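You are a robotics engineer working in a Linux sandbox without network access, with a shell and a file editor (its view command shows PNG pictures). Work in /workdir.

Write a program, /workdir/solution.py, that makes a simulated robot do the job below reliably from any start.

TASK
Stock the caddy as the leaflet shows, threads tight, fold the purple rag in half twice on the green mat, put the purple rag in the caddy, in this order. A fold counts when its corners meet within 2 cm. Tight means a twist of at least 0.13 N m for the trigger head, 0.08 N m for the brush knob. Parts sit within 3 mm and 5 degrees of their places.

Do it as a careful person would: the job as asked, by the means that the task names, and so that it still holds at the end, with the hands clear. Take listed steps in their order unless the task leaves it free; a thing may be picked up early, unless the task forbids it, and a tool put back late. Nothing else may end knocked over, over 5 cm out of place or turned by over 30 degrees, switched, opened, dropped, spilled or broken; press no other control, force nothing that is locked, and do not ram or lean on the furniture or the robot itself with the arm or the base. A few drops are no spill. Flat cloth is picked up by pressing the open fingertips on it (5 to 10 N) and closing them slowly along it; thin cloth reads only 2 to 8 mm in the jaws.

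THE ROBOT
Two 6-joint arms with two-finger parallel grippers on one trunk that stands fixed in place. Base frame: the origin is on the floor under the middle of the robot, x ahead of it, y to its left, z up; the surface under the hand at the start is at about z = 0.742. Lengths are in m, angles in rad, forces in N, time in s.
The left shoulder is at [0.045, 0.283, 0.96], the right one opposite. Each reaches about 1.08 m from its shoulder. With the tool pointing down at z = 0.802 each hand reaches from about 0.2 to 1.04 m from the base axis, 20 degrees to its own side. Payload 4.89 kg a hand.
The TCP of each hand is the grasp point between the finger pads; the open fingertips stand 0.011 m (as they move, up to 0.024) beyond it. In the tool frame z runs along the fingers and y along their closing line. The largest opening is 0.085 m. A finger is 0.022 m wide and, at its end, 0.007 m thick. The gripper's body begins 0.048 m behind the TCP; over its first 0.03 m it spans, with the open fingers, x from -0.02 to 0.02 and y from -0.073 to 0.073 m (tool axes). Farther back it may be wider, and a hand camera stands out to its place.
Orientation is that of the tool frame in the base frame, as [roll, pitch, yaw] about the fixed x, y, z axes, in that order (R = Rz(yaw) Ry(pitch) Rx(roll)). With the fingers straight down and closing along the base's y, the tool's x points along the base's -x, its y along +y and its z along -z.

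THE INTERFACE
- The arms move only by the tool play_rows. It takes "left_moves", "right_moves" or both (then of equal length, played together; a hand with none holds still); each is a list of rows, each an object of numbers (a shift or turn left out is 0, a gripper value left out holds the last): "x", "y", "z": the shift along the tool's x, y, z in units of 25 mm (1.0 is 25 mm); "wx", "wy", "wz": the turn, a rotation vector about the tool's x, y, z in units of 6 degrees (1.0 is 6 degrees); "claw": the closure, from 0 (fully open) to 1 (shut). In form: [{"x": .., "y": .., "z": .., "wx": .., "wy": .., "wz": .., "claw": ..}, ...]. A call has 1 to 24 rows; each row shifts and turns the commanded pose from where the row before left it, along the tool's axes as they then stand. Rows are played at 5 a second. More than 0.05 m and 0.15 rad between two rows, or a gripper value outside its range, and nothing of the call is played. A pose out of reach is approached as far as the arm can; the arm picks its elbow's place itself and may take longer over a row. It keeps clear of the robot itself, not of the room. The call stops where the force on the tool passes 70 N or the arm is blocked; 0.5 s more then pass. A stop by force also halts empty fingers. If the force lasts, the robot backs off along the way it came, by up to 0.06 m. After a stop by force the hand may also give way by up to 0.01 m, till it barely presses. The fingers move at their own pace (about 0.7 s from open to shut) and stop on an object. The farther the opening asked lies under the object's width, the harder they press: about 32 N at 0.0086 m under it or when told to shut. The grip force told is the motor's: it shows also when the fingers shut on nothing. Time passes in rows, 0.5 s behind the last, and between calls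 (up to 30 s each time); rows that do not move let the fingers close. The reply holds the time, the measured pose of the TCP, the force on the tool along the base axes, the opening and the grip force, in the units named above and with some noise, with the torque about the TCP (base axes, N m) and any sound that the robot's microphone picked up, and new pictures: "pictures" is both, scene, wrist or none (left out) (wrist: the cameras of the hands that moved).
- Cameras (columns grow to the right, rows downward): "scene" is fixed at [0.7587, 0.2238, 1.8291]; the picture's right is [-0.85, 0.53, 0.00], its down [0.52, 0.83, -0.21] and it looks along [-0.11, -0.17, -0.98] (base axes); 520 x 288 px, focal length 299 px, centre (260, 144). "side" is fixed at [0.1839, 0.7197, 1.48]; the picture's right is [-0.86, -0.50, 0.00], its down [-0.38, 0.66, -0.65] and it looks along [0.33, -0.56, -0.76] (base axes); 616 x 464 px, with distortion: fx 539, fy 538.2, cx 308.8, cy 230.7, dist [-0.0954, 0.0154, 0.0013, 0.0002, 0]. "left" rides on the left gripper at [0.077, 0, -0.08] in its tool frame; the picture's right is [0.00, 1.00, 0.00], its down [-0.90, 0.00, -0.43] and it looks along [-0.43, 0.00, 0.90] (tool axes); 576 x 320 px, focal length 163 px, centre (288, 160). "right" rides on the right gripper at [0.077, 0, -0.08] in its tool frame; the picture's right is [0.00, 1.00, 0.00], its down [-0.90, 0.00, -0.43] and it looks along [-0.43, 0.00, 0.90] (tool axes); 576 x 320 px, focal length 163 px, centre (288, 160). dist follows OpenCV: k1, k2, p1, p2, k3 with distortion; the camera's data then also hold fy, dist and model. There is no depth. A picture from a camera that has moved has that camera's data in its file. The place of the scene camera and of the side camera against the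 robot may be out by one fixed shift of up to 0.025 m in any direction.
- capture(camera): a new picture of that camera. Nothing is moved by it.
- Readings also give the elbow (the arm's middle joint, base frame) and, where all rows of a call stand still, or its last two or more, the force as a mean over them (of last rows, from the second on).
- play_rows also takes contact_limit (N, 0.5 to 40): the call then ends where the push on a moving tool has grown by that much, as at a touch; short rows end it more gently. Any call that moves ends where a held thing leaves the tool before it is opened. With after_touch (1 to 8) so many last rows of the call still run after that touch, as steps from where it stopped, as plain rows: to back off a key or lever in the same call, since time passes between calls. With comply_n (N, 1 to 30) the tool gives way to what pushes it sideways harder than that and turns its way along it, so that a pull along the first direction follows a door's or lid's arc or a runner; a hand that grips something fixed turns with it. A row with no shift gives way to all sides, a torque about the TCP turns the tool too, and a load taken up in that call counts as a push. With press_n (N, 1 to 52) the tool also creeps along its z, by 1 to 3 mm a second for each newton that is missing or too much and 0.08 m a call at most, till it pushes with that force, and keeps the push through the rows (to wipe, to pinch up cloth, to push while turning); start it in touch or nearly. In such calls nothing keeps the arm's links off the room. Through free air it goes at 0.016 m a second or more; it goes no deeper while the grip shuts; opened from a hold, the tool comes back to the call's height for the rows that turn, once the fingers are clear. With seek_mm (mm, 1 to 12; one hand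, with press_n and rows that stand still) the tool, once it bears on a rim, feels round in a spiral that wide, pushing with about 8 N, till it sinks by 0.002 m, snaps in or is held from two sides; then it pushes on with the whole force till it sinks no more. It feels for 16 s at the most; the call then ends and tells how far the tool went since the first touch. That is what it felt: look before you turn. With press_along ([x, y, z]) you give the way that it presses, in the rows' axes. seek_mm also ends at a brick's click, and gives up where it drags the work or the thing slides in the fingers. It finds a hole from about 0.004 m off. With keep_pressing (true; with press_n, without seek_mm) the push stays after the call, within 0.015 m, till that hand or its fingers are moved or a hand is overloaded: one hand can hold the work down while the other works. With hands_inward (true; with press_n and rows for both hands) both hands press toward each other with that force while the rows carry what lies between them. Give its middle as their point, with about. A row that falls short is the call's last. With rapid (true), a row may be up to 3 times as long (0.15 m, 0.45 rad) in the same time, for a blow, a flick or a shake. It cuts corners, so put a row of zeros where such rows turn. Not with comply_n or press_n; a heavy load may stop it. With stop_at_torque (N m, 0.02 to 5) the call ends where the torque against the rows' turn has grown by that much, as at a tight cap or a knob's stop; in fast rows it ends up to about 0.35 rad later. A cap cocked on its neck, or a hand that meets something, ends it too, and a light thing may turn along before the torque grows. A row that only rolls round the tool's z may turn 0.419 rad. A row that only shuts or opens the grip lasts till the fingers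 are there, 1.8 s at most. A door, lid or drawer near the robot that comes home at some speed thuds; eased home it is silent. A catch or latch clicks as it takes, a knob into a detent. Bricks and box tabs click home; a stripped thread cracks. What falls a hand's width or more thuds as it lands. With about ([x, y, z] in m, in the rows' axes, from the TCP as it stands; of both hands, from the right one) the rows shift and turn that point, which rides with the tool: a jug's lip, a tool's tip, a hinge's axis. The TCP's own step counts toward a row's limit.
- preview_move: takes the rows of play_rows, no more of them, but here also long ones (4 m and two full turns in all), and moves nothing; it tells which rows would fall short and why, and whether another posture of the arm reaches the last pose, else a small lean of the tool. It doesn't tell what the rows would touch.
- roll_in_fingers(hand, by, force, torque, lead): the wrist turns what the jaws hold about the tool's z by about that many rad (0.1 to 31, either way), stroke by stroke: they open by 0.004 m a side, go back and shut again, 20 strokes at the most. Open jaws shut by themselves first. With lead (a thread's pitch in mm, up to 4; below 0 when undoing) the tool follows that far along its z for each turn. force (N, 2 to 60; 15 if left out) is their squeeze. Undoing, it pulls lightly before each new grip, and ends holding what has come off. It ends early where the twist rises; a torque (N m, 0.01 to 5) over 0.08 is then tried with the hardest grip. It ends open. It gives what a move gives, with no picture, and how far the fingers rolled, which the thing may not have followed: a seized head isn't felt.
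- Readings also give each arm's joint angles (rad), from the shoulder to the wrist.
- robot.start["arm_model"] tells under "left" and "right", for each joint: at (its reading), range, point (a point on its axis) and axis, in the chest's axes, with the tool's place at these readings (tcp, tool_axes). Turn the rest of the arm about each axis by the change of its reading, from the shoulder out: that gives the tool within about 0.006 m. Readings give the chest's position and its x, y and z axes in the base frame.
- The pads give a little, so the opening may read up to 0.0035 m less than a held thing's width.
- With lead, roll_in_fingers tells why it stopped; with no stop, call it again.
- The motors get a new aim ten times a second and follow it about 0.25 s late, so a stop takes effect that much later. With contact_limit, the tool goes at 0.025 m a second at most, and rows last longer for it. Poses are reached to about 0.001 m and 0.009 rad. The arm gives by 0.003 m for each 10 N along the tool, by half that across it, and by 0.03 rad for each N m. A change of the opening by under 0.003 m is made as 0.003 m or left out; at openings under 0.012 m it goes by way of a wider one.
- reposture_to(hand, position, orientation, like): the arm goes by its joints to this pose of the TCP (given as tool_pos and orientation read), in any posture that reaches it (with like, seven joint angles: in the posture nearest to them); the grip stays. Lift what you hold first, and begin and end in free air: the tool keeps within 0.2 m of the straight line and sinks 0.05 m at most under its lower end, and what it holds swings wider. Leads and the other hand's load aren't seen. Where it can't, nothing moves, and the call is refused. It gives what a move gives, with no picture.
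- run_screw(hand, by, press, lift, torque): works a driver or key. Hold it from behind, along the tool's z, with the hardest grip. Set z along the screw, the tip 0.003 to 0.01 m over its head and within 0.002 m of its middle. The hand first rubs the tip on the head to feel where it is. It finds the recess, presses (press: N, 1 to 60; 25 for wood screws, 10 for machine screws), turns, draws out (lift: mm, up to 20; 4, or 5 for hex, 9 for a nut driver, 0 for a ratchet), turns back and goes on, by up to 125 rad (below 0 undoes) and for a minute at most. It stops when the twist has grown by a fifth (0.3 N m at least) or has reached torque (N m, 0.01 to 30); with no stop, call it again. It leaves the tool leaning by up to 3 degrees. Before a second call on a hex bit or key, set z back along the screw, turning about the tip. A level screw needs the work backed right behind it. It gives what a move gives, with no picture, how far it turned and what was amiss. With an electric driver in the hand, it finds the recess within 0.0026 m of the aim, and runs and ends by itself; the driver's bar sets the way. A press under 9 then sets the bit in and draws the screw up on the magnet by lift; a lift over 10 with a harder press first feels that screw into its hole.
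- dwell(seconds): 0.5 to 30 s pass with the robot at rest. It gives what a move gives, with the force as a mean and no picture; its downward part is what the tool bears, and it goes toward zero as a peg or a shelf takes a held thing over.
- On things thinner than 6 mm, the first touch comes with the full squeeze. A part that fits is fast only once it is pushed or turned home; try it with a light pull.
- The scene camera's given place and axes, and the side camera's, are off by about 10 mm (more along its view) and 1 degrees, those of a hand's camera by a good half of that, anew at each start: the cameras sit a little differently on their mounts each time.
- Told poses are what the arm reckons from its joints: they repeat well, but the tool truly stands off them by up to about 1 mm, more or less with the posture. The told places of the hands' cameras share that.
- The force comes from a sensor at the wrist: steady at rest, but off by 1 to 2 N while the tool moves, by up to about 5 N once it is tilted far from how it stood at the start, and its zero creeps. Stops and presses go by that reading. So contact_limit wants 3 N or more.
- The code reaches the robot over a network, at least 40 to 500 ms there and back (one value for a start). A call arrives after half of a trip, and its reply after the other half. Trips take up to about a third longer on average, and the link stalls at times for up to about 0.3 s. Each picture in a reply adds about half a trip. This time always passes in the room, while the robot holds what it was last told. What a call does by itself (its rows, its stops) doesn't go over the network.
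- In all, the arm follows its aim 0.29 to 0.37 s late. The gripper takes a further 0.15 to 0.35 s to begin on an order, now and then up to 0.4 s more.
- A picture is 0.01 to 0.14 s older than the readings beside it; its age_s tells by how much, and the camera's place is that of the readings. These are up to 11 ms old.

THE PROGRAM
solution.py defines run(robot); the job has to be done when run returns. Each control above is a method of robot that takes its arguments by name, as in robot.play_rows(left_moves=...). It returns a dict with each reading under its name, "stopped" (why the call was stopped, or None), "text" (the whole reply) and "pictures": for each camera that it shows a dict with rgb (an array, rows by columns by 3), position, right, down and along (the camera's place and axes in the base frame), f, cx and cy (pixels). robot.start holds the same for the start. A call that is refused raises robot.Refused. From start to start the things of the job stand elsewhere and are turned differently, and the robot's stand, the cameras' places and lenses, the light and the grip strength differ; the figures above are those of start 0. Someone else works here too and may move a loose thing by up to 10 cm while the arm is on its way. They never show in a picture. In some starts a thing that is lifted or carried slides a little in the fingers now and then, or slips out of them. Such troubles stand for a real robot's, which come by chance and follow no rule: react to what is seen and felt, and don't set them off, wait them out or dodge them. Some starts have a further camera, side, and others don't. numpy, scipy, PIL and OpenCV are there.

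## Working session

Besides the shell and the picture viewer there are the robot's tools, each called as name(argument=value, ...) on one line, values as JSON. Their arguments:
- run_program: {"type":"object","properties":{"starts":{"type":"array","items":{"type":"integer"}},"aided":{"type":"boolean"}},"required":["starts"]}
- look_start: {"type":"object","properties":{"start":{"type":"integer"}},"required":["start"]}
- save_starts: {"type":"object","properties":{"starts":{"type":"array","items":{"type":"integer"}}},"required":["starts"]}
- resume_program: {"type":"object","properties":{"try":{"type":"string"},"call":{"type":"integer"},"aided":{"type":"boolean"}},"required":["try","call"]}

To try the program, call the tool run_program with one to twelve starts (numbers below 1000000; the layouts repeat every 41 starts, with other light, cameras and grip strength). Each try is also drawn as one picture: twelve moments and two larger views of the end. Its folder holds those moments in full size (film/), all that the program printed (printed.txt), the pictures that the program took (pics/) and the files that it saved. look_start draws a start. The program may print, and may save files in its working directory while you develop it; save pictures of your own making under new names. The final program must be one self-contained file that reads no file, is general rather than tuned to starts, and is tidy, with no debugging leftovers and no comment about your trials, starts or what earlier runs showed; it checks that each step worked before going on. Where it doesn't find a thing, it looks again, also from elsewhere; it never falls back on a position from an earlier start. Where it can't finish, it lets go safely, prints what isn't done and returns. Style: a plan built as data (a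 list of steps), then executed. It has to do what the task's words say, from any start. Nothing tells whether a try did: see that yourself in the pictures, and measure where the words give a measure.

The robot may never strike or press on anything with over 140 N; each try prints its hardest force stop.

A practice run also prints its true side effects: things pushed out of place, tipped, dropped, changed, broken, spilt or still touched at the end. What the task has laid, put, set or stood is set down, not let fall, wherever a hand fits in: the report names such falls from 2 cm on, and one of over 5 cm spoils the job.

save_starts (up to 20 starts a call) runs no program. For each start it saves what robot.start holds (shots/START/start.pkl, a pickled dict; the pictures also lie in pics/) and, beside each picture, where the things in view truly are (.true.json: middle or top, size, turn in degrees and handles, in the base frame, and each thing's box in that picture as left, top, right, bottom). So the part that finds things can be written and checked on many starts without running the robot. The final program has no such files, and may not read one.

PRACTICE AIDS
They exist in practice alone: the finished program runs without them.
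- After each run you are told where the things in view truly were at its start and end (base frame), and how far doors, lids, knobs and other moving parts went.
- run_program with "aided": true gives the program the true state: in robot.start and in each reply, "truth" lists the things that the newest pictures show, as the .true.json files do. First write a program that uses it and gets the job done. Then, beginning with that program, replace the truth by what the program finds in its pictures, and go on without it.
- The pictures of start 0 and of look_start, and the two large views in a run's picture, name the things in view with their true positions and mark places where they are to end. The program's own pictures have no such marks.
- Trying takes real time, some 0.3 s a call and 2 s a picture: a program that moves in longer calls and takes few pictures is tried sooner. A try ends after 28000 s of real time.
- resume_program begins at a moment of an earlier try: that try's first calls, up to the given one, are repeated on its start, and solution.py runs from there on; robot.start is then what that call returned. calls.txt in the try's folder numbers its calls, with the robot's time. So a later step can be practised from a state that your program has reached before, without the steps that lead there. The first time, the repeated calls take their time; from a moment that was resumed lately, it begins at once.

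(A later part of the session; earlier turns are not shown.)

```bash
cd /workdir; wc -l src/*.py dev/wrap.py; cat src/70_cloth.py
```

```text
    31 src/00_head.py
    97 src/10_geometry.py
   259 src/20_arm.py
   113 src/30_shapes.py
    34 src/35_models.py
   266 src/40_vision.py
   114 src/42_kinds.py
   258 src/45_find.py
   163 src/50_bench.py
   150 src/55_planner.py
   240 src/60_stock.py
    96 src/65_rag.py
   390 src/70_cloth.py
    52 src/90_main.py
    80 dev/wrap.py
  2343 total


# ---------------------------------------------------------------- handling cloth

FINGERTIPS = 0.024
LEANS = np.radians(sorted(range(-30, 31, 5), key=abs))
HALF_TURNS = (0.0, math.pi)
ANY_TURN = np.radians([0, 180, 45, -45, 90, -90, 135, -135])


def tips(point, facing, wrist=UP):
    """The pose of the fingertips at a point, with the camera looking along facing and the wrist in this direction from them."""
    return Pose(point, swing(UP, unit(wrist)) @ fingers_down(bearing(facing)))


@dataclass
class Gesture:
    """A way for the fingertips of one hand, as tool poses, and how awkward it is.

    All along it the hand is turned about the fingers by the same twist.
    """
    cost: float
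    arm: Arm
    twist: float
    poses: list


class ClothRoom(Room):
    """The room round the hands once nothing stands on the mat but the known things."""

    def __init__(self, bench):
        super().__init__(bench)
        self.clutter = self.clutter[MAT.depth(self.mat.local(self.clutter) * [1, 1, 0]) > 0.015]

    def poised(self, arm, tip, opening):
        """The tool with its fingertips at this pose, leaning about the closing line as little as reach and room allow: (lean, pose)."""
        for lean in LEANS:
            pose = tip @ Pose([np.clip(0.04 * lean, -0.009, 0.009), 0, 0], turn([0, lean, 0])) @ Pose(-FINGERTIPS * UP)
            lowest = min(pose(solid.vertices)[:, 2].min() for solid in gripper_shape(opening).solids[4:])
            if arm.kin.reaches(pose, 0.012) and arm.kin.reaches(pose.raised(0.03)) and lowest > TABLE + 0.025:
                known, clutter = self.gaps(pose.raised(0.005), opening)
                if known.min() > 0.004 and clutter.min() > 0:
                    return abs(lean), pose
        return math.inf, None

    def gestures(self, arm, way, opening, twists=HALF_TURNS):
        """The gestures by which this arm can go this way."""
        found = []
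        for twist in twists:
            leans, poses = [], []
            for tip in way:
                lean, pose = self.poised(arm, tip @ Pose(R=yawed(twist)), opening)
                if not pose or poses and abs(arm.kin.solve(pose)[1] - arm.kin.solve(poses[-1])[1]) > math.pi:
                    break
                leans.append(lean), poses.append(pose)
            else:
                cost = 2 * leans[0] + max(leans) + 0.15 * (twist != 0) + 0.4 * abs(math.sin(twist))
                found.append(Gesture(cost, arm, twist, poses))
        return found

    def together(self, ways, opening, twists=HALF_TURNS):
        """The easiest gestures for these ways, one for each arm, that keep the hands apart; None if there are none."""
        def apart(a, b):
            hand = gripper_shape(opening)
            return all(hand.depth(p.local(q(hand.surface[::3]))).min() > 0.03 for p, q in zip(a.poses, b.poses))

        choices = sorted(itertools.product(*(self.gestures(arm, way, opening, twists) for arm, way in ways.items())), key=awkwardness)
        return next((choice for choice in choices if len(choice) == 1 or apart(*choice)), None)


def awkwardness(gestures):
    return sum(gesture.cost for gesture in gestures) if gestures else math.inf


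def perform(body, gestures, first=0, last=None, step=0.02):
    """Go through a stretch of these gestures together."""
    if not body.move({gesture.arm: gesture.poses[first:last] for gesture in gestures}, step=step):
        raise Trouble(f"a hand was stopped with the rag ({body.readings['stopped']})")


def pinch(body, gestures, opening, force=7, least=0.0012):
    """Come down where these gestures begin, press the open fingertips on the cloth, and close them slowly along it."""
    goals, claw = {gesture.arm: gesture.poses[0] for gesture in gestures}, 1 - opening / FULL_OPENING
    body.park(*(arm for arm in body.arms if arm not in goals))
    body.play({arm: [{"claw": claw}] for arm in goals})
    body.travel({arm: goal.raised(0.028) for arm, goal in goals.items()})
    for arm, goal in goals.items():
        arm.move(goal.raised(-0.008), step=0.004, contact_limit=4)
        closures = [claw, *np.linspace(claw, 1, 8), 1.0, 1.0]
        arm.play([{"claw": float(closure)} for closure in closures], press_n=force, press_along=(-arm.pose.R[2]).tolist())
        trace("pinch", arm, goal)  #D
        if arm.opening < least:
            release(body, list(goals), opening)
            raise Trouble(f"the {arm.side} hand didn't get hold of the rag")
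        arm.load = Load("rag", 0.0006)


def release(body, arms, opening):
    """Open these hands, and draw the fingers back along themselves."""
    for arm in arms:
        arm.load = None
    body.play({arm: [{"claw": 1 - opening / FULL_OPENING}] for arm in arms})
    body.move({arm: [arm.kin.pulled_in(arm.pose.shifted(-0.05 * arm.pose.axis))] for arm in arms}, step=0.015)


def laying(place, side):
    """The way of the hand that holds the hanging rag by its left (side 1) or right (-1) corner, and lays it down along a place's x."""
    return [place @ tips(np.array([ahead, 0.125 * side, height]), -(side or 1) * LEFT)
            for ahead, height in ((-0.133, 0.31), (-0.153, 0.275), (-0.113, 0.25), (0.015, 0.131), (0.142, 0.012))]


def drape(bench, arm):
    """Lay the rag out on the mat from wherever one hand holds it; a second hand lets go first."""
    body, other = bench.body, bench.body.other(arm)
    if other.load:
        release(body, [other], 0.03)
    if arm.pose.p[2] > TABLE + 0.07:
        body.park(other)
        way = laying(work_place(bench), 0)
        gestures = ClothRoom(bench).together({arm: [way[0].raised(0.06), *way[2:]]}, 0.035, ANY_TURN)
        if gestures:
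            arm.travel(gestures[0].poses[0])
            perform(body, gestures)
        else:
            arm.move(arm.pose.at_height(TABLE + 0.04), step=0.005, contact_limit=5)
    release(body, [arm], 0.035)


def work_place(bench):
    """The place and turn on the mat at which the rag is easiest to lay out and to fold."""
    room, body, (width, length) = ClothRoom(bench), bench.body, RAG_SIDES
    rated = [(9.0, bench.mat.shifted(-0.28 * LEFT))]
    for yaw, aside in itertools.product(np.radians([0, 20, 40]), np.arange(-0.28, -0.03, 0.02)):
        if yaw and min(cost for cost, _ in rated) < 0.3 + yaw:
            break
        nearest = MAT.vertices[:, 0].min() + 0.012 + (length * math.cos(yaw) + width * math.sin(yaw)) / 2
        place = bench.mat @ Pose([max(nearest, min(0.64 - bench.mat.p[0], 0.03)), aside, 0], yawed(yaw))
        flat, halved = (Outline(place(oblong(share * length + 0.016, width, 0, ((share - 1) * length / 2, 0)))) for share in (1, 0.5))
        free = np.linalg.norm(np.maximum(abs(place.local(room.known))[:, :2] - [length / 2, width / 2], 0), axis=1).min()
        if free > 0.02 and MAT.depth(bench.mat.local(flat.points)).max() < MM:
            cost = awkwardness(room.together({body.left: laying(place, 1)[::2], body.right: laying(place, -1)[::2]}, 0.035))
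            cost += sum(awkwardness(fold.choose(room, body, rag, -place.R[:, 0])[0]) for fold, rag in ((FIRST_FOLD, flat), (SECOND_FOLD, halved)))
            rated.append((cost + 0.002 / free + 0.2 * abs(place.p[1]) + yaw / 2, place))
    return min(rated, key=lambda item: item[0])[1]


def lies_folded(bench, rag, times):
    """Whether the rag lies flat on the mat or, if it has been folded so many times, with its layers edge on edge."""
    if times > len(bench.folds) or MAT.depth(bench.mat.local(rag.points)).max() > 0.004:
        return False
    if not times:
        return any(rag.measures(AHEAD, size, 0.014, (0.014, 0.014)) for size in (RAG_SIDES, RAG_SIDES[::-1]))
    toward, size = bench.folds[times - 1]
    return rag.measures(toward, size, 0.012, (0.011, 0.013))


class RagStep:
    """A step with the rag; after a trouble it begins with empty hands, and with the caddy seen afresh."""

    def recover(self, bench):
        free_hands(bench)
        bench.see_caddy(bench.things[caddy].middle)


class Spread(RagStep):
    """Lay the rag out flat: take both ends of one side, let it hang, pull that side taut, and draw it down over the mat."""

    def __str__(self):
        return "spread the rag on the mat"

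    def do(self, bench):
        rag, bench.folds = look_at_rag(bench), []
        for _ in range(3):
            room = ClothRoom(bench)
            if lies_folded(bench, rag, 0) and FIRST_FOLD.choose(room, bench.body, rag, -AHEAD)[0]:
                return
            place = work_place(bench)
            gestures = self.choose(bench, room, rag, place)
            trace("spread", place.p, place.yaw, gestures)  #D
            if gestures:
                self.lay_out(bench, gestures, place.R[:, 1])
            elif not self.draw_near(bench, room, rag, place([-0.13, 0, 0])):
                self.shake_out(bench, room, rag)
            bench.rag = Outline(place(oblong(*RAG_SIDES, 0)))
            rag = look_at_rag(bench)
        if not lies_folded(bench, rag, 0):
            raise Trouble("the rag doesn't lie flat")

    def choose(self, bench, room, rag, place):
        """The gestures for the likeliest side that both hands can get at; grips that were tried before count against it."""
        rated, left = [], place.R[:, 1]
        for likelihood, ends in sorted(rag.hems(), key=lambda hem: -hem[0])[:5]:
            ends.sort(key=lambda end: -end[0] @ (LEFT + 0.3 * AHEAD))
            ways = {}
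            for arm, side, (point, along) in zip(bench.body.arms, (1, -1), ends):
                lay = laying(place, side)
                hang = lay[0].shifted(-side * 0.025 * left)
                halfway = tips((point + hang.p) / 2 + 0.07 * UP, along - 1.05 * side * left)
                ways[arm] = [tips(point, along), tips(point + 0.05 * UP, along), halfway, hang, *lay]
            gestures = room.together(ways, 0.035, ANY_TURN)
            tried = sum(norm(miss.p - point) < 0.04 for miss in bench.misses for point, _ in ends)
            rated += [(likelihood - 0.4 * awkwardness(gestures) - 0.2 * tried, gestures)] if gestures else []
            trace("   hem %.2f" % likelihood, ends[0][0][:2], ends[1][0][:2], awkwardness(gestures), tried)  #D
        rating, gestures = max(rated, key=lambda item: item[0], default=(0, None))
        return gestures if rating > 2.2 else None

    def lay_out(self, bench, gestures, left):
        body = bench.body
        bench.misses += [gesture.poses[0] for gesture in gestures]
        pinch(body, gestures, 0.035)
        perform(body, gestures, 1, 2)
        perform(body, gestures, 2, 4, step=0.03)
        body.play({arm: [{"x": 0.0}] * 3 for arm in body.arms})
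        body.move({arm: [arm.pose.shifted(side * 0.06 * left)] for arm, side in zip(body.arms, (1, -1))}, step=0.004, contact_limit=3)
        for gesture, side in zip(gestures, (1, -1)):
            slack = (gesture.arm.pose.p - gesture.poses[4].p) @ left - side * 0.003
            gesture.poses = [gesture.arm.kin.pulled_in(pose.shifted(slack * left)) for pose in gesture.poses]
            trace("   slack", round(slack * 1000))  #D
        perform(body, gestures, 5)
        release(body, body.arms, 0.034)

    def draw_near(self, bench, room, rag, goal):
        """Slide a rag that lies on the mat far from the goal there, by its middle; tells whether it did."""
        if norm(rag.middle - goal) < 0.16 or floor_under(rag.middle, bench.others()) > TABLE:
            return False
        across = np.cross(UP, goal - rag.middle)
        way = [tips(point, across) for point in (rag.middle, rag.middle + 0.015 * UP, goal + 0.012 * UP)]
        gestures = min((room.together({arm: way}, 0.05, ANY_TURN) for arm in bench.body.arms), key=awkwardness)
        if gestures:
            pinch(bench.body, gestures, 0.05)
            perform(bench.body, gestures, 1)
            release(bench.body, [gestures[0].arm], 0.05)
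        return bool(gestures)

    def shake_out(self, bench, room, rag):
        """Lift the rag by one hand, near its edge, and lay it down anew."""
        random = np.random.default_rng(len(bench.misses))
        for point in sorted(rag.points[::15], key=lambda point: random.normal(0, 0.02) - norm(point - rag.middle)):
            inward = unit(rag.middle - point)
            point = (point + 0.025 * inward) * [1, 1, 0] + UP * floor_under(point, bench.others())
            way = [tips(point + height * UP, inward) for height in (0, 0.06, 0.15)]
            gestures = min((room.together({arm: way}, 0.04, ANY_TURN) for arm in bench.body.arms), key=awkwardness)
            if gestures:
                bench.misses.append(gestures[0].poses[0])
                pinch(bench.body, gestures, 0.04)
                perform(bench.body, gestures, 1)
                return drape(bench, gestures[0].arm)
        raise Trouble("no hand can get at the rag")


@dataclass
class Fold(RagStep):
    """A fold in half: the first by both hands toward the robot, the second by one hand across it.

    The fingers take the edge this far from its free corner, with one of them just outside it. They let go short of the
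    other edge and a little above it, since the cloth unrolls from them.
    """
    number: int
    opening: float
    inset: float
    short: float
    above: float
    let_go: float

    def __str__(self):
        return f"fold the rag the {('first', 'second')[self.number - 1]} time"

    def spot(self, rag, edge, side, inside):
        """A point by the corner between the edge and the side that face these directions."""
        return rag.corner(edge, side) - edge * inside - side * self.inset

    def arc(self, start, end, toward, side):
        return [tips(start + (end - start) * (1 - math.cos(math.pi * t)) / 2 + UP * (0.085 * math.sin(math.pi * t) + self.above * t),
                     -side, UP + toward * math.tan(0.6 * t)) for t in np.linspace(0, 1, 13)]

    def choose(self, room, body, rag, front):
        """The easiest gestures for this fold, its direction, and the side at which each hand works."""
        rated, left = [], np.cross(rag.axis(front), UP)
        if self.number == 1:
            options = [(toward, {body.left: np.cross(toward, UP), body.right: np.cross(UP, toward)}, 1 - toward @ front)
                       for toward in rag.axes if toward @ front > 0.5]
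        else:
            options = [(toward, {arm: rag.axis(front)}, 0.3 * (toward @ left < 0) + 0.05 * (arm is body.left))
                       for toward in (left, -left) for arm in body.arms]
        for toward, sides, extra in options:
            ways = {arm: self.arc(self.spot(rag, -toward, side, self.opening / 2 - 0.003), self.spot(rag, toward, side, self.short), toward, side)
                    for arm, side in sides.items()}
            gestures = room.together(ways, self.opening)
            rated.append((awkwardness(gestures) + extra, gestures, toward, sides))
        return min(rated, key=lambda item: item[0])[1:]

    def dragged(self, bench, rag, toward, sides):
        """How far the pinch has dragged the corners that the hands aim at, as seen from the way there."""
        now, across, drags = rag_outline(bench, [arm.look() for arm in sides], LAYER * self.number), np.cross(UP, toward), []
        for side in sides.values():
            before = rag.corner(toward, side)
            near = now.points[np.linalg.norm(now.points - before, axis=1) < 0.06] if now else []
            drags.append(Outline(near).corner(toward, side) - before if len(near) > 20 else -toward * self.opening / 2)
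            trace("drag", drags[-1] @ toward, drags[-1] @ across, before + drags[-1])  #D
        aside = across * np.clip(np.mean(drags, 0) @ across, -0.015, 0.015)
        return [toward * np.clip(drag @ toward, -0.03, 0.005) + aside for drag in drags]

    def do(self, bench):
        body, room, rag = bench.body, ClothRoom(bench), look_at_rag(bench, 2 ** (self.number - 1))
        if not lies_folded(bench, rag, self.number - 1):
            raise Undone("the rag no longer lies ready")
        gestures, toward, sides = self.choose(room, body, rag, bench.folds[0][0] if self.number > 1 else -AHEAD)
        trace("fold", toward, gestures)  #D
        if not gestures:
            raise Undone("the hands can't get at the rag's edge")
        bench.folds[self.number - 1:] = [(toward, rag.spans(toward).mean(1) * [0.5, 1])]
        pinch(body, gestures, self.opening)
        perform(body, gestures, 1, 7)
        for gesture, drag in zip(gestures, self.dragged(bench, rag, toward, sides)):
            gesture.poses[7:] = [pose.shifted(drag * min(1.0, (i + 1) / 4)) for i, pose in enumerate(gesture.poses[7:])]
        perform(body, gestures, 7)
        release(body, list(sides), self.let_go)
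        bench.rag = Outline(rag.points + toward * RAG_SIDES.mean() / 4)
        if not lies_folded(bench, look_at_rag(bench, 2 ** self.number), self.number):
            raise Trouble("the corners don't meet")


FIRST_FOLD = Fold(1, opening=0.032, inset=0.012, short=0.03, above=0.014, let_go=0.025)
SECOND_FOLD = Fold(2, opening=0.04, inset=0.05, short=0.035, above=0.022, let_go=0.025)


@dataclass
class Stow(RagStep):
    """Carry the folded rag by all its open edges, and lay it in the tray, which has this middle and size in the caddy."""
    middle: tuple
    size: tuple

    def __str__(self):
        return "put the rag in the caddy"

    def ways(self, bench, rag, turned):
        """The ways to take the rag up, and to lay it down with its open edges facing this direction."""
        front, edge = (rag.axis(toward) for toward, _ in bench.folds)
        start = rag.corner(edge, front) - 0.03 * front - 0.026 * edge
        taking = [tips(start - back * edge + height * UP, -front, UP + 0.21 * edge) for back, height in ((0, 0), (0.03, 0.1), (0.06, 0.19))]
        spin = swing(edge, turned) if edge @ turned > -0.99 else yawed(bearing(turned) - bearing(edge))
        end = bench.things[caddy].pose(self.middle) + 0.037 * turned + 0.043 * spin @ front
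        laying_in = [Pose(end - back * turned + height * UP, spin @ taking[0].R) for back, height in ((0.11, 0.19), (0.11, 0.125), (0.07, 0.09), (0, 0.016))]
        return taking, laying_in

    def choose(self, bench, rag):
        room, rated = ClothRoom(bench), []
        for arm, quarter in itertools.product(bench.body.arms, range(4)):
            turned = heading(bench.things[caddy].pose.yaw + quarter * math.pi / 2)
            taking, laying_in = self.ways(bench, rag, turned)
            for twist in HALF_TURNS:
                gestures = room.gestures(arm, taking, 0.06, [twist]) + room.gestures(arm, laying_in, 0.05, [twist])
                if len(gestures) == 2:
                    rolls = [arm.kin.solve(gesture.poses[0])[1] for gesture in gestures]
                    gap = min(next(room.gaps(pose, 0.05))[2:].min() for pose in gestures[1].poses)
                    rated.append((awkwardness(gestures) + 0.05 * abs(rolls[1] - rolls[0]) - 20 * gap + 0.5 * (quarter == 3), gestures))
        if not rated:
            raise Undone("no hand can carry the rag from there to the caddy")
        return min(rated, key=lambda item: item[0])[1]

    def holds_rag(self, bench):
        """Look into the caddy, and tell whether the rag lies folded in its tray."""
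        views = bench.see_caddy(bench.things[caddy].pose(self.middle))
        rag = rag_outline(bench, views, self.middle[2] + 3 * LAYER)
        bench.rag = rag or bench.rag
        trace("rag", rag)  #D
        inside = rag and (abs(bench.things[caddy].pose.local(rag.points) - self.middle)[:, :2] < np.array(self.size) / 2 + 0.006).all()
        return bool(inside) and rag.measures(AHEAD, [RAG_SIDES.mean() / 2] * 2, 0.03, (0.025, 0.025), 0.85)

    def do(self, bench):
        if self.holds_rag(bench):
            return
        body, rag = bench.body, look_at_rag(bench, 4)
        if not lies_folded(bench, rag, 2):
            raise Undone("the rag no longer lies folded")
        taking, laying_in = self.choose(bench, rag)
        trace("stow", [taking, laying_in])  #D
        arm, known = taking.arm, bench.things[caddy].pose
        pinch(body, [taking], 0.06, force=12, least=0.004)
        perform(body, [taking], 1)
        arm.load.hang = 0.15
        arm.travel(arm.kin.pulled_in(arm.aloft(laying_in.poses[0])))
        if bench.caddy_moved(arm.look()):
            moved = bench.things[caddy].pose @ known.inverse()
            laying_in.poses = [arm.kin.pulled_in(moved @ pose) for pose in laying_in.poses]
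            arm.travel(arm.kin.pulled_in(arm.aloft(laying_in.poses[0])))
        perform(body, [laying_in])
        release(body, [arm], 0.05)
        if not self.holds_rag(bench):
            raise Trouble("the rag doesn't lie folded in the caddy")
```

```bash
cd /workdir; cat src/65_rag.py src/90_main.py dev/wrap.py; cat tools/lg.sh
```

```text
# ---------------------------------------------------------------- seeing the rag

RAG_SIDES = np.array([0.276, 0.292])
LAYER = 0.004
AHEAD, LEFT = heading(0), heading(math.pi / 2)


class Outline:
    """An outline on the table, counter-clockwise, with the axes of the least rectangle round it."""

    def __init__(self, points, views=()):
        self.points, flat = points * [1, 1, 0] + UP * TABLE, points[:, :2].astype(np.float32)
        self.views, self.area = views, cv2.contourArea(flat)
        middle, _, degrees = cv2.minAreaRect(flat)
        self.middle, self.axes = np.r_[middle, TABLE], [heading(math.radians(degrees + 90 * i)) for i in range(4)]

    def axis(self, toward):
        return max(self.axes, key=lambda axis: axis @ toward)

    def corner(self, a, b):
        """Where the sides that face the directions a and b meet."""
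        apex = self.points[(self.points @ (a + b)).argmax()]
        near = self.points[np.linalg.norm(self.points - apex, axis=1) < 0.025] - apex
        return apex + a * (near @ a).max() + b * (near @ b).max()

    def spans(self, toward):
        """Its length along the axis nearest to this direction, and across that, each at both ends."""
        a = self.axis(toward)
        b = np.cross(UP, a)
        return np.array([[(self.corner(u, side) - self.corner(-u, side)) @ u for side in (v, -v)] for u, v in ((a, b), (b, a))])

    def measures(self, toward, size, under, over, fill=0.93):
        """Whether it is a rectangle of this size, along this direction and across, within these bounds."""
        spans = self.spans(toward)
        excess = spans - np.array(size)[:, None]
        trace("    measures", (spans * 1000).round().ravel(), (np.array(size) * 1000).round(), round(self.area / spans.mean(1).prod(), 3))  #D
        return (excess > -under).all() and (excess < np.array(over)[:, None]).all() and self.area > fill * spans.mean(1).prod()

    def hems(self):
        """Stretches between two sharp corners that may be one side of the rag, likelier where the stripes run out across them.

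        Gives (likelihood, both ends); an end is a point a little inside the corner and the way in which the side leaves it.
        """
        def smooth(values, width):
            return ndimage.gaussian_filter1d(values, width, axis=0, mode="wrap")

        points = smooth(self.points, 1.5)
        steps = np.linalg.norm(points - np.roll(points, 1, 0), axis=1)
        ahead, behind = (unit(np.roll(points, -reach, 0) - points) for reach in (12, -12))
        sharp = np.arctan2(np.cross(ahead, behind)[:, 2], -(ahead * behind).sum(1))
        inward = np.cross(UP, unit(ahead - behind))
        shades = np.stack([sample(view.light, view.project(points + 0.01 * inward + LAYER * UP)) for view in self.views], 1)
        ripple = smooth(abs(smooth(shades, 1) - smooth(shades, 2)).mean(1), 5)
        striped = np.minimum(ripple / np.percentile(ripple, 75), 1)
        corners = np.flatnonzero((sharp == ndimage.maximum_filter1d(sharp, 21, mode="wrap")) & (sharp > 0.5))
        found = []
        for i, j in itertools.permutations(corners, 2):
            stretch = (i + np.arange(1, (j - i) % len(points))) % len(points)
            length, bends = steps[stretch].sum(), (sharp[np.intersect1d(stretch, corners)] ** 2).sum()
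            if 0.2 < length < 0.35 and norm(points[j] - points[i]) > 0.17:
                ends = [(points[k] + 0.022 * inward[k], unit(points[(k + way) % len(points)] - points[k])) for k, way in ((i, 22), (j, -22))]
                likelihood = np.minimum(sharp[[i, j]], 1.4).sum() + 2 * striped[stretch].mean() - 0.4 * bends - 12 * abs(length - 0.265)
                found.append((likelihood, ends))
        return found


def rag_outline(bench, views, height):
    """The outline of the largest purple patch, taken to lie at this height over the table; None if there is none."""
    plan = bench.mat(plan_grid(*[np.arange(low - 0.12, high, 0.002) for low, high in BENCH.T], height))
    for view, thing in itertools.product(views, bench.others()):
        view.labels[view.silhouette(thing.shape, thing.pose, 2) & ~view.mask("purple")] = UNSEEN
    mask = mostly(views, plan, lambda view: view.mask("purple")).astype(np.uint8)
    for operation in (cv2.MORPH_CLOSE, cv2.MORPH_OPEN):
        mask = cv2.morphologyEx(mask, operation, np.ones((3, 3)))
    contours = cv2.findContours(mask, cv2.RETR_EXTERNAL, cv2.CHAIN_APPROX_NONE)[0]
    outline = max((Outline(plan[contour[:, 0, 1], contour[:, 0, 0]], views) for contour in contours), key=lambda it: it.area, default=None)
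    return outline if outline and outline.area > 0.005 else None


def look_at_rag(bench, layers=1):
    """The rag's outline, seen by both hands from right above it; if it isn't there, the whole bench is searched."""
    for attempt in range(5):
        if bench.rag:
            middle, goals = bench.rag.middle, {}
            for arm, aside in zip(bench.body.arms, (0.13, -0.13)):
                goals[arm] = arm.kin.pulled_in(Pose(middle + LEFT * aside + UP * 0.29, fingers_down()), 0.015)
            bench.body.travel(goals)
            bench.rag = rag_outline(bench, [arm.look() for arm in bench.body.arms], LAYER * max(1, 0.7 * layers))
            trace("rag", bench.rag)  #D
            if bench.rag and norm(bench.rag.middle - middle) < 0.05:
                return bench.rag
        if not bench.rag:
            bench.rag = rag_outline(bench, bench.tour(-0.025 * (attempt % 3)), LAYER)
    raise Trouble("the rag is not to be found")


# ---------------------------------------------------------------- the job

PLAN = [
    Survey(),
    Stock(bottle, (-0.066, 0.1012, 0.005), rims=(0.0375,)),
    Stock(tube, (-0.066, 0.1012, 0.013), rims=(0.12,)),
    Stock(trigger, (-0.066, 0.1012, 0.12), rims=(0.021, 0.013), sleeve=True, thread=Thread(length=0.0065, degrees=735, twist=0.22)),
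    Stock(brush, (0.0048, 0.1012, 0.005), rims=(0.013,)),
    Stock(knob, (0.0048, 0.1012, 0.0385), rims=(0.0125,), sleeve=True, thread=Thread(length=0.0075, degrees=2160, twist=0.15)),
    Stock(handle, (0.07, 0.1012, 0.005), rims=(0.043,)),
    Stock(roll, (0.07, 0.1012, 0.085), rims=(0.0705,), sleeve=True),
    Stock(cover, (0.07, 0.1012, 0.0865), rims=(0.075,), sleeve=True),
    Spread(),
    FIRST_FOLD,
    SECOND_FOLD,
    Stow(middle=(0, -0.042, 0.005), size=(0.194, 0.2)),
]
ATTEMPTS = 6
TIME_LIMIT = 3000


def carry_out(bench, plan):
    """Do the steps in order, trying each again after a trouble; gives those that are left undone."""
    at, troubles, troubled = 0, [0] * len(plan), False
    while at < len(plan) and troubles[at] < ATTEMPTS and bench.body.readings["clock"] < TIME_LIMIT:
        step = plan[at]
        trace("=====", step)  #D
        try:
            if troubled:
                step.recover(bench)
            step.do(bench)
            at, troubled = at + 1, False
        except Trouble as trouble:
            print(f"{step}: {trouble}")
            trace("TROUBLE", trouble)  #D
            troubles[at] += 1
            at, troubled = (at - 1, False) if isinstance(trouble, Undone) else (at, True)
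    return plan[at:]


def run(robot):
    bench = Bench(Body(robot))
    dev_begin(bench)  #D
    left_over = carry_out(bench, PLAN)
    try:
        free_hands(bench)
        bench.body.park(*bench.body.arms)
    except Trouble as trouble:
        print(f"clear the hands: {trouble}")
    print("not done: " + "; ".join(map(str, left_over)) if left_over else "the job is done")


# ---- development aids (not in the final program)
import pickle, time, traceback, os, re
np.set_printoptions(precision=3, suppress=True, linewidth=250)
CAP=2700
class D: items=[]; T={}; bench=None; out=None; t0=time.time()
NAMES={'bottle':'square bottle','brush':'seat brush'}
def truth_error(name,s,R=None):
    t=D.T.get(NAMES.get(name,name))
    if t is None or 'centre' not in t: return ''
    e=(s.middle-t['centre'])*1000
    if name=='caddy': return 'err %s yaw %.1f'%(e[:2].round(1),wrap(math.degrees(s.pose.yaw)-t['yaw'],360))
    return 'err %s tilt %d/%d'%((e if R is None else e@R).round(1),math.degrees(s.pose.tilt),t['tilt'])
def trace(*a):
    if a[0]=='carry':
        c=a[1]; T0,T1=c.start@c.grip.pose,c.end@c.grip.pose
        a=('carry %s cost %.2f rank %d slant %d>%d home %s'%(c.arm.side,c.cost,c.grip.rank,180-math.degrees(T0.tilt),180-math.degrees(T1.tilt),c.home),c.start.p,c.end.p)
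    elif a[0]=='in hand': arm=a[1]; a=(a[0],truth_error(arm.load.name,Sighting(arm.load.kind.shape,arm.held),arm.pose.R))
    elif a[0]=='rag':
        t=D.T.get('purple rag'); o=a[1]; a=('rag',)+((o.middle[:2],'area %.4f'%o.area) if o else ('NONE',))
        if t:
            C=np.array(t['own_corners']); a+=('open',t.get('lies_open'),'top %.0f'%((t['top_z']-TABLE)*1000),'d01,12,23,30,02,13',[int(1000*norm(C[i]-C[j])) for i,j in((0,1),(1,2),(2,3),(3,0),(0,2),(1,3))],'cz',((C[:,2]-TABLE)*1000).round())
    elif a[0]=='pinch':
        arm,g=a[1:]; a=('  pinch',arm.side,'w %.1f'%(arm.opening*1000),'dz %.1f'%((arm.pose.p[2]-g.p[2])*1000),arm.force.round(1))
    elif a[0]=='drag':
        t=D.T.get('purple rag'); C=np.array(t['own_corners']) if t else np.zeros((1,3)); e=(C-a[3])[np.linalg.norm((C-a[3])[:,:2],axis=1).argmin()]
        a=('  drag %.0f %.0f'%(a[1]*1000,a[2]*1000),'true-seen',(e[:2]*1000).round())
    elif a[0] in('spread','fold','stow'):
        a=(*a[:-1],' '.join('%s tw%d lean%d c%.1f at %s'%(g.arm.side,math.degrees(g.twist),round(180-math.degrees(g.poses[0].tilt)),g.cost,g.poses[0].p[:2]) for g in a[-1]) if a[-1] else 'NONE')
    print('%4.0f #%d v%d'%(D.bench.body.readings['clock'],D.calls,len(D.items)-1),*a,file=D.out,flush=True)
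def dev_begin(bench):
    D.bench=bench; D.out=open('dev.txt','w'); D.calls=0; D.items=[]; D.T={}; D.t0=time.time()
    def truths(r):
        for t in r.get('truth') or []: D.T[t['name']+('_top' if 'top' in t else '')]=t
    truths(bench.body.robot.start)
    call=Body.call
    def logged(self,name,**k):
        if time.time()-D.t0>CAP or D.calls>2500: raise RuntimeError('dev cap')
        r=call(self,name,**k); D.calls+=1; truths(r)
        if r.get('stopped') and not any(x in r['stopped'] for x in ('torque grew','changed by as much')): trace('STOPPED',r['stopped'])
        for l in r['text'].split('\n'):
            if 'sound' in l.lower() or 'heard' in l.lower(): trace('SOUND',l[:150])
        if name=='capture':
            arm=getattr(self,k['camera']); pic=dict(r['pictures'][arm.side]); pic['jpg']=cv2.imencode('.png',pic.pop('rgb'))[1]
            D.items.append(dict(tag=getattr(D,'tag',''),side=arm.side,pic=pic,readings={k:v for k,v in self.readings.items() if k.startswith(SIDES)},truth=dict(D.T),call=D.calls,
                mount=(arm.mount.p,arm.mount.R),load=arm.load and arm.load.kind and (arm.load.name,arm.load.pose.p,arm.load.pose.R),things={k.name:(s.pose.p,s.pose.R) for k,s in bench.things.items()},mat=bench.mat and (bench.mat.p,bench.mat.R)))
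        return r
    Body.call=logged
    rec=Bench.recognise
    def recognise(self,views,kind):
        s=rec(self,views,kind); trace('  found',kind.name,'n%d merit %.2f'%(len(views),s.merit),s.middle,'tilt %d'%math.degrees(s.pose.tilt),truth_error(kind.name,s)); return s
    Bench.recognise=recognise
    ref=refine
    def refine2(views,kind,pose,others=(),reaches=(3,2,1.5,1.5),play=ANY_WAY):
        s=ref(views,kind,pose,others,reaches,play)
        if len(views)==1 or play is IN_SEAT: trace('  check',kind.name,'n%d merit %.2f score %.2f/%d gap %.1f'%(len(views),s.merit,s.score,s.seen,kind.gap(s.pose,pose)*1000),(s.drift()[:3]*1000).round(1),truth_error(kind.name,s))
        return s
    globals()['refine']=refine2
GO_ON=True
main_carry=carry_out
def carry_out(bench,plan):
    if not GO_ON: return main_carry(bench,plan)
    global ATTEMPTS
    left=[]; ATTEMPTS=4
    for step in plan[:9]:
        if left and time.time()-D.t0>1500: left.append(step); continue
        if main_carry(bench,[step]):
            left.append(step); ATTEMPTS=2
            try: free_hands(bench)
            except Trouble: pass
    trace('STOCKED real %.0f'%(time.time()-D.t0)); ATTEMPTS=5
    return left+main_carry(bench,plan[9:])
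main_run=run
def run(robot):
    try: main_run(robot)
    except Exception: print(traceback.format_exc()[-900:]); trace(traceback.format_exc())
    finally:
        trace('END real %.0f cpu %.0f'%(time.time()-D.t0,time.process_time()))
        pickle.dump(dict(start={k:v for k,v in robot.start.items()},items=D.items,clutter=D.bench.clutter),open('log.pkl','wb'))
#!/bin/bash
# lg.sh run from-pattern [n]
awk -v p="$2" '$0~p{f=1} f' runs/$1/dev.txt | grep -v "found .* n10" | sed 's/  */ /g; s/ tilt 0\/0//g; s/merit /m/; s/score /s/; s/; the commanded.*//' | cut -c1-${4:-150} | head -${3:-40}
```

```bash
cd /workdir; ls runs | grep 026; for s in 186 173 189; do echo "--- $s"; tools/lg.sh 026_start$s "STOCKED" 45 170 | grep -v "check\|found"; done
```

```text
026_start166
026_start169
026_start173
026_start177
026_start180
026_start182
026_start183
026_start184
026_start186
026_start189
026_start194
026_start197
--- 186
1335 #535 v148 STOCKED real 2247
1335 #535 v148 ===== spread the rag on the mat
1342 #538 v150 rag [0.702 0.001] area 0.0323 open 0.41 top 52 d01,12,23,30,02,13 [98, 75, 227, 165, 131, 234] cz [ 2. 40. 2. 2.]
1342 #538 v150 measures [213. 238. 118. 144.] [276. 292.] 1.096
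1342 #538 v150 measures [213. 238. 118. 144.] [292. 276.] 1.096
1342 #538 v150 hem 3.92 [0.809 0.027] [ 0.666 -0.103] 0.0 0
1342 #538 v150 hem 2.58 [0.809 0.027] [0.64 0.045] inf 0
1342 #538 v150 hem 2.43 [0.64 0.045] [ 0.666 -0.103] 0.8656854249492381 0
1342 #538 v150 hem 1.57 [0.809 0.027] [0.62 0.023] inf 0
1342 #538 v150 hem 1.24 [0.809 0.027] [ 0.61 -0.029] 0.43284271247461903 0
1342 #538 v150 spread [ 0.64 -0.089 0.742] -0.0021057198721403146 left tw0 lean0 c0.0 at [0.809 0.027] right tw0 lean0 c0.0 at [ 0.666 -0.103]
1366 #542 v150 pinch left w 5.6 dz 2.5 [-2.6 1.2 7.4]
1372 #544 v150 pinch right w 0.0 dz 5.1 [-1.3 2.7 7. ]
1376 #546 v150 TROUBLE the right hand didn't get hold of the rag
1376 #546 v150 ===== spread the rag on the mat
1400 #556 v155 rag [0.717 0.006] area 0.0348 open 0.44 top 52 d01,12,23,30,02,13 [100, 55, 262, 195, 135, 254] cz [ 2. 33. 2. 2.]
1400 #556 v155 measures [226. 255. 104. 147.] [276. 292.] 1.151
1400 #556 v155 measures [226. 255. 104. 147.] [292. 276.] 1.151
1400 #556 v155 hem 4.36 [0.816 0.048] [ 0.666 -0.104] 0.0 2
1400 #556 v155 hem 3.15 [0.639 0.046] [ 0.666 -0.104] 0.9828427124746191 1
1400 #556 v155 hem 2.77 [0.816 0.048] [0.639 0.046] inf 1
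1400 #556 v155 hem 1.74 [0.816 0.048] [ 0.61 -0.029] 0.43284271247461903 1
1400 #556 v155 spread [ 0.64 -0.089 0.742] -0.0021057198721403146 left tw0 lean0 c0.0 at [0.816 0.048] right tw0 lean0 c0.0 at [ 0.666 -0.104]
1422 #560 v155 pinch left w 5.6 dz 2.8 [-1.2 0.8 6.1]
1428 #562 v155 pinch right w 0.0 dz 3.8 [-0.6 -0.1 7.6]
1431 #564 v155 TROUBLE the right hand didn't get hold of the rag
1431 #564 v155 ===== spread the rag on the mat
1455 #574 v160 rag [0.717 0.006] area 0.0351 open 0.45 top 52 d01,12,23,30,02,13 [99, 58, 263, 195, 137, 254] cz [ 2. 34. 2. 2.]
1455 #574 v160 measures [234. 256. 98. 151.] [276. 292.] 1.155
1455 #574 v160 measures [234. 256. 98. 151.] [292. 276.] 1.155
1455 #574 v160 hem 4.24 [0.815 0.051] [ 0.667 -0.105] 0.0 4
1455 #574 v160 hem 2.92 [0.639 0.044] [ 0.667 -0.105] inf 2
1455 #574 v160 hem 2.57 [0.815 0.051] [0.639 0.044] inf 2
1455 #574 v160 hem 1.98 [0.815 0.051] [0.622 0.025] inf 2
1455 #574 v160 hem 1.80 [0.815 0.051] [ 0.61 -0.028] 0.43284271247461903 2
1455 #574 v160 spread [ 0.64 -0.089 0.742] -0.0021057198721403146 left tw0 lean0 c0.0 at [0.815 0.051] right tw0 lean0 c0.0 at [ 0.667 -0.105]
1477 #578 v160 pinch left w 6.8 dz 2.7 [-0.2 -0.4 6.5]
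1483 #580 v160 pinch right w 0.0 dz 4.1 [-2.1 1.9 7.4]
1486 #582 v160 TROUBLE the right hand didn't get hold of the rag
1486 #582 v160 ===== spread the rag on the mat
1511 #592 v165 rag [0.719 0.009] area 0.0362 open 0.46 top 52 d01,12,23,30,02,13 [100, 54, 264, 200, 136, 256] cz [ 2. 30. 2. 2.]
1511 #592 v165 measures [238. 259. 97. 153.] [276. 292.] 1.167
--- 173
1072 #407 v101 STOCKED real 1982
1072 #407 v101 ===== spread the rag on the mat
1079 #410 v103 rag [ 0.779 -0.037] area 0.0299 open 0.37 top 54 d01,12,23,30,02,13 [100, 58, 198, 151, 128, 205] cz [ 2. 34. 2. 2.]
1079 #410 v103 measures [186. 222. 149. 131.] [276. 292.] 1.05
1079 #410 v103 measures [186. 222. 149. 131.] [292. 276.] 1.05
1079 #410 v103 hem 3.86 [ 0.898 -0.04 ] [ 0.739 -0.123] 1.2182408758720673 0
1079 #410 v103 hem 2.91 [ 0.898 -0.04 ] [0.721 0.005] inf 0
1079 #410 v103 hem 2.44 [ 0.898 -0.04 ] [ 0.697 -0.041] 1.2182408758720673 0
1079 #410 v103 hem 2.26 [ 0.898 -0.04 ] [ 0.712 -0.07 ] inf 0
1079 #410 v103 hem 1.07 [0.721 0.005] [ 0.805 -0.109] inf 0
1079 #410 v103 spread [ 0.709 -0.11 0.742] 0.004553540792257042 left tw45 lean15 c1.2 at [ 0.901 -0.04 ] right tw0 lean0 c0.0 at [ 0.739 -0.123]
1105 #415 v103 pinch left w 5.5 dz 4.1 [-0.1 2.4 7.5]
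1112 #417 v103 pinch right w 0.0 dz 4.4 [-0.7 3.6 7.4]
1116 #419 v103 TROUBLE the right hand didn't get hold of the rag
1116 #419 v103 ===== spread the rag on the mat
1142 #429 v108 rag [ 0.797 -0.035] area 0.0319 open 0.4 top 53 d01,12,23,30,02,13 [101, 48, 196, 152, 130, 199] cz [ 2. 26. 2. 2.]
1142 #429 v108 measures [208. 225. 132. 134.] [276. 292.] 1.105
1142 #429 v108 measures [208. 225. 132. 134.] [292. 276.] 1.105
1142 #429 v108 hem 3.39 [ 0.896 -0.035] [ 0.738 -0.124] 1.2182408758720673 2
1142 #429 v108 hem 2.32 [ 0.896 -0.035] [0.722 0.007] inf 1
1142 #429 v108 hem 1.95 [ 0.896 -0.035] [ 0.696 -0.041] inf 1
1142 #429 v108 hem 1.69 [ 0.896 -0.035] [ 0.716 -0.076] inf 1
1142 #429 v108 hem 1.27 [0.722 0.007] [ 0.805 -0.112] inf 0
1142 #429 v108 spread [ 0.709 -0.11 0.742] 0.004553540792257042 left tw-135 lean15 c1.2 at [ 0.898 -0.035] right tw0 lean0 c0.0 at [ 0.738 -0.124]
1164 #433 v108 pinch left w 6.0 dz 5.2 [0.1 2.3 6.9]
1172 #435 v108 pinch right w 0.0 dz 4.2 [-0.9 3.5 6.9]
1176 #437 v108 TROUBLE the right hand didn't get hold of the rag
1176 #437 v108 ===== spread the rag on the mat
1202 #447 v113 rag [ 0.796 -0.038] area 0.0330 open 0.42 top 53 d01,12,23,30,02,13 [101, 45, 194, 152, 128, 197] cz [ 2. 25. 2. 2.]
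1202 #447 v113 measures [206. 223. 137. 134.] [276. 292.] 1.135
1202 #447 v113 measures [206. 223. 137. 134.] [292. 276.] 1.135
1202 #447 v113 hem 3.93 [ 0.899 -0.041] [ 0.737 -0.124] 1.2182408758720673 4
1202 #447 v113 hem 2.49 [ 0.899 -0.041] [0.721 0.006] inf 2
1202 #447 v113 hem 2.24 [ 0.899 -0.041] [ 0.696 -0.041] inf 2
1202 #447 v113 hem 2.23 [ 0.899 -0.041] [ 0.718 -0.078] inf 2
1202 #447 v113 hem 1.92 [ 0.696 -0.041] [ 0.815 -0.11 ] inf 0
1202 #447 v113 spread [ 0.709 -0.11 0.742] 0.004553540792257042 left tw45 lean15 c1.2 at [ 0.902 -0.041] right tw0 lean0 c0.0 at [ 0.737 -0.124]
1229 #452 v113 pinch left w 6.7 dz 5.7 [-0.6 0.7 6.6]
1235 #454 v113 pinch right w 0.0 dz 3.4 [-1.2 3.6 7.2]
1239 #456 v113 TROUBLE the right hand didn't get hold of the rag
1239 #456 v113 ===== spread the rag on the mat
1264 #466 v118 rag [ 0.796 -0.038] area 0.0340 open 0.43 top 53 d01,12,23,30,02,13 [100, 43, 190, 148, 125, 194] cz [ 2. 23. 2. 2.]
--- 189
1218 #490 v124 STOCKED real 2168
1218 #490 v124 ===== spread the rag on the mat
1224 #493 v126 rag [ 0.775 -0.087] area 0.0342 open 0.42 top 51 d01,12,23,30,02,13 [108, 46, 194, 137, 125, 207] cz [ 2. 17. 2. 2.]
1224 #493 v126 measures [231. 225. 119. 137.] [276. 292.] 1.175
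1224 #493 v126 measures [231. 225. 119. 137.] [292. 276.] 1.175
1224 #493 v126 hem 3.93 [ 0.877 -0.047] [ 0.757 -0.186] 1.0437079506726343 0
1224 #493 v126 hem 3.05 [ 0.877 -0.047] [ 0.71 -0.165] 1.0437079506726343 0
1224 #493 v126 hem 2.49 [ 0.877 -0.047] [ 0.695 -0.069] inf 0
1224 #493 v126 hem 2.49 [ 0.82 -0.005] [ 0.684 -0.128] 0.0 0
1224 #493 v126 hem 2.23 [ 0.82 -0.005] [ 0.71 -0.165] 0.0 0
1224 #493 v126 spread [ 0.657 -0.209 0.742] -0.0014529840851256256 left tw-45 lean10 c1.0 at [ 0.878 -0.05 ] right tw0 lean0 c0.0 at [ 0.757 -0.186]
1247 #497 v126 pinch left w 6.5 dz 5.0 [-3.1 -0.7 6.8]
1253 #499 v126 pinch right w 0.0 dz 4.9 [-1.1 -0.4 6.8]
1257 #501 v126 TROUBLE the right hand didn't get hold of the rag
1257 #501 v126 ===== spread the rag on the mat
1281 #511 v131 rag [ 0.778 -0.087] area 0.0358 open 0.44 top 52 d01,12,23,30,02,13 [107, 53, 198, 144, 132, 212] cz [2. 7. 2. 2.]
1281 #511 v131 measures [239. 228. 123. 144.] [276. 292.] 1.149
1281 #511 v131 measures [239. 228. 123. 144.] [292. 276.] 1.149
1281 #511 v131 hem 3.42 [ 0.878 -0.051] [ 0.763 -0.189] 1.0437079506726343 2
1281 #511 v131 hem 2.65 [ 0.878 -0.051] [ 0.708 -0.166] 1.0437079506726343 1
1281 #511 v131 hem 2.51 [ 0.826 -0.004] [ 0.763 -0.189] 0.0 1
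1281 #511 v131 hem 2.45 [ 0.826 -0.004] [ 0.68 -0.128] 0.0 0
1281 #511 v131 hem 1.92 [ 0.826 -0.004] [ 0.708 -0.166] 0.0 0
1281 #511 v131 spread [ 0.658 -0.189 0.742] -0.0014529840851256256 left tw-45 lean10 c1.0 at [ 0.879 -0.053] right tw0 lean0 c0.0 at [ 0.763 -0.189]
1298 #515 v131 pinch left w 4.1 dz 4.4 [-1.7 -0.8 7. ]
1303 #517 v131 pinch right w 0.0 dz 4.4 [-1.8 1.9 8.4]
1307 #519 v131 TROUBLE the right hand didn't get hold of the rag
1307 #519 v131 ===== spread the rag on the mat
1331 #529 v136 rag [ 0.781 -0.088] area 0.0365 open 0.45 top 52 d01,12,23,30,02,13 [108, 60, 198, 145, 135, 215] cz [2. 5. 2. 4.]
1331 #529 v136 measures [243. 212. 132. 149.] [276. 292.] 1.143
1331 #529 v136 measures [243. 212. 132. 149.] [292. 276.] 1.143
1331 #529 v136 hem 3.31 [ 0.879 -0.063] [ 0.768 -0.191] 1.1608652381980153 4
1331 #529 v136 hem 2.70 [ 0.879 -0.063] [ 0.708 -0.167] 1.1608652381980153 2
1331 #529 v136 hem 2.59 [ 0.828 -0.002] [ 0.768 -0.191] 0.0 2
1331 #529 v136 hem 2.37 [ 0.828 -0.002] [ 0.681 -0.127] 0.0 0
1331 #529 v136 hem 1.92 [ 0.828 -0.002] [ 0.708 -0.167] 0.0 0
1331 #529 v136 spread [ 0.658 -0.189 0.742] -0.0014529840851256256 left tw0 lean0 c0.0 at [ 0.828 -0.002] right tw0 lean0 c0.0 at [ 0.681 -0.127]
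1351 #534 v136 pinch left w 4.4 dz 4.1 [-1.6 1.9 7.6]
1362 #536 v136 pinch right w 4.8 dz 3.1 [ 2.1 -2.1 6.6]
1372 #540 v136 slack 20
1372 #540 v136 slack -19
1384 #546 v138 rag [ 0.814 -0.168] area 0.0488 open 0.59 top 33 d01,12,23,30,02,13 [220, 293, 269, 265, 74, 394] cz [ 6. 3. 9. 12.]
1387 #549 v140 rag [ 0.811 -0.169] area 0.0476 open 0.59 top 33 d01,12,23,30,02,13 [220, 293, 269, 265, 74, 394] cz [ 6. 3. 9. 12.]
```

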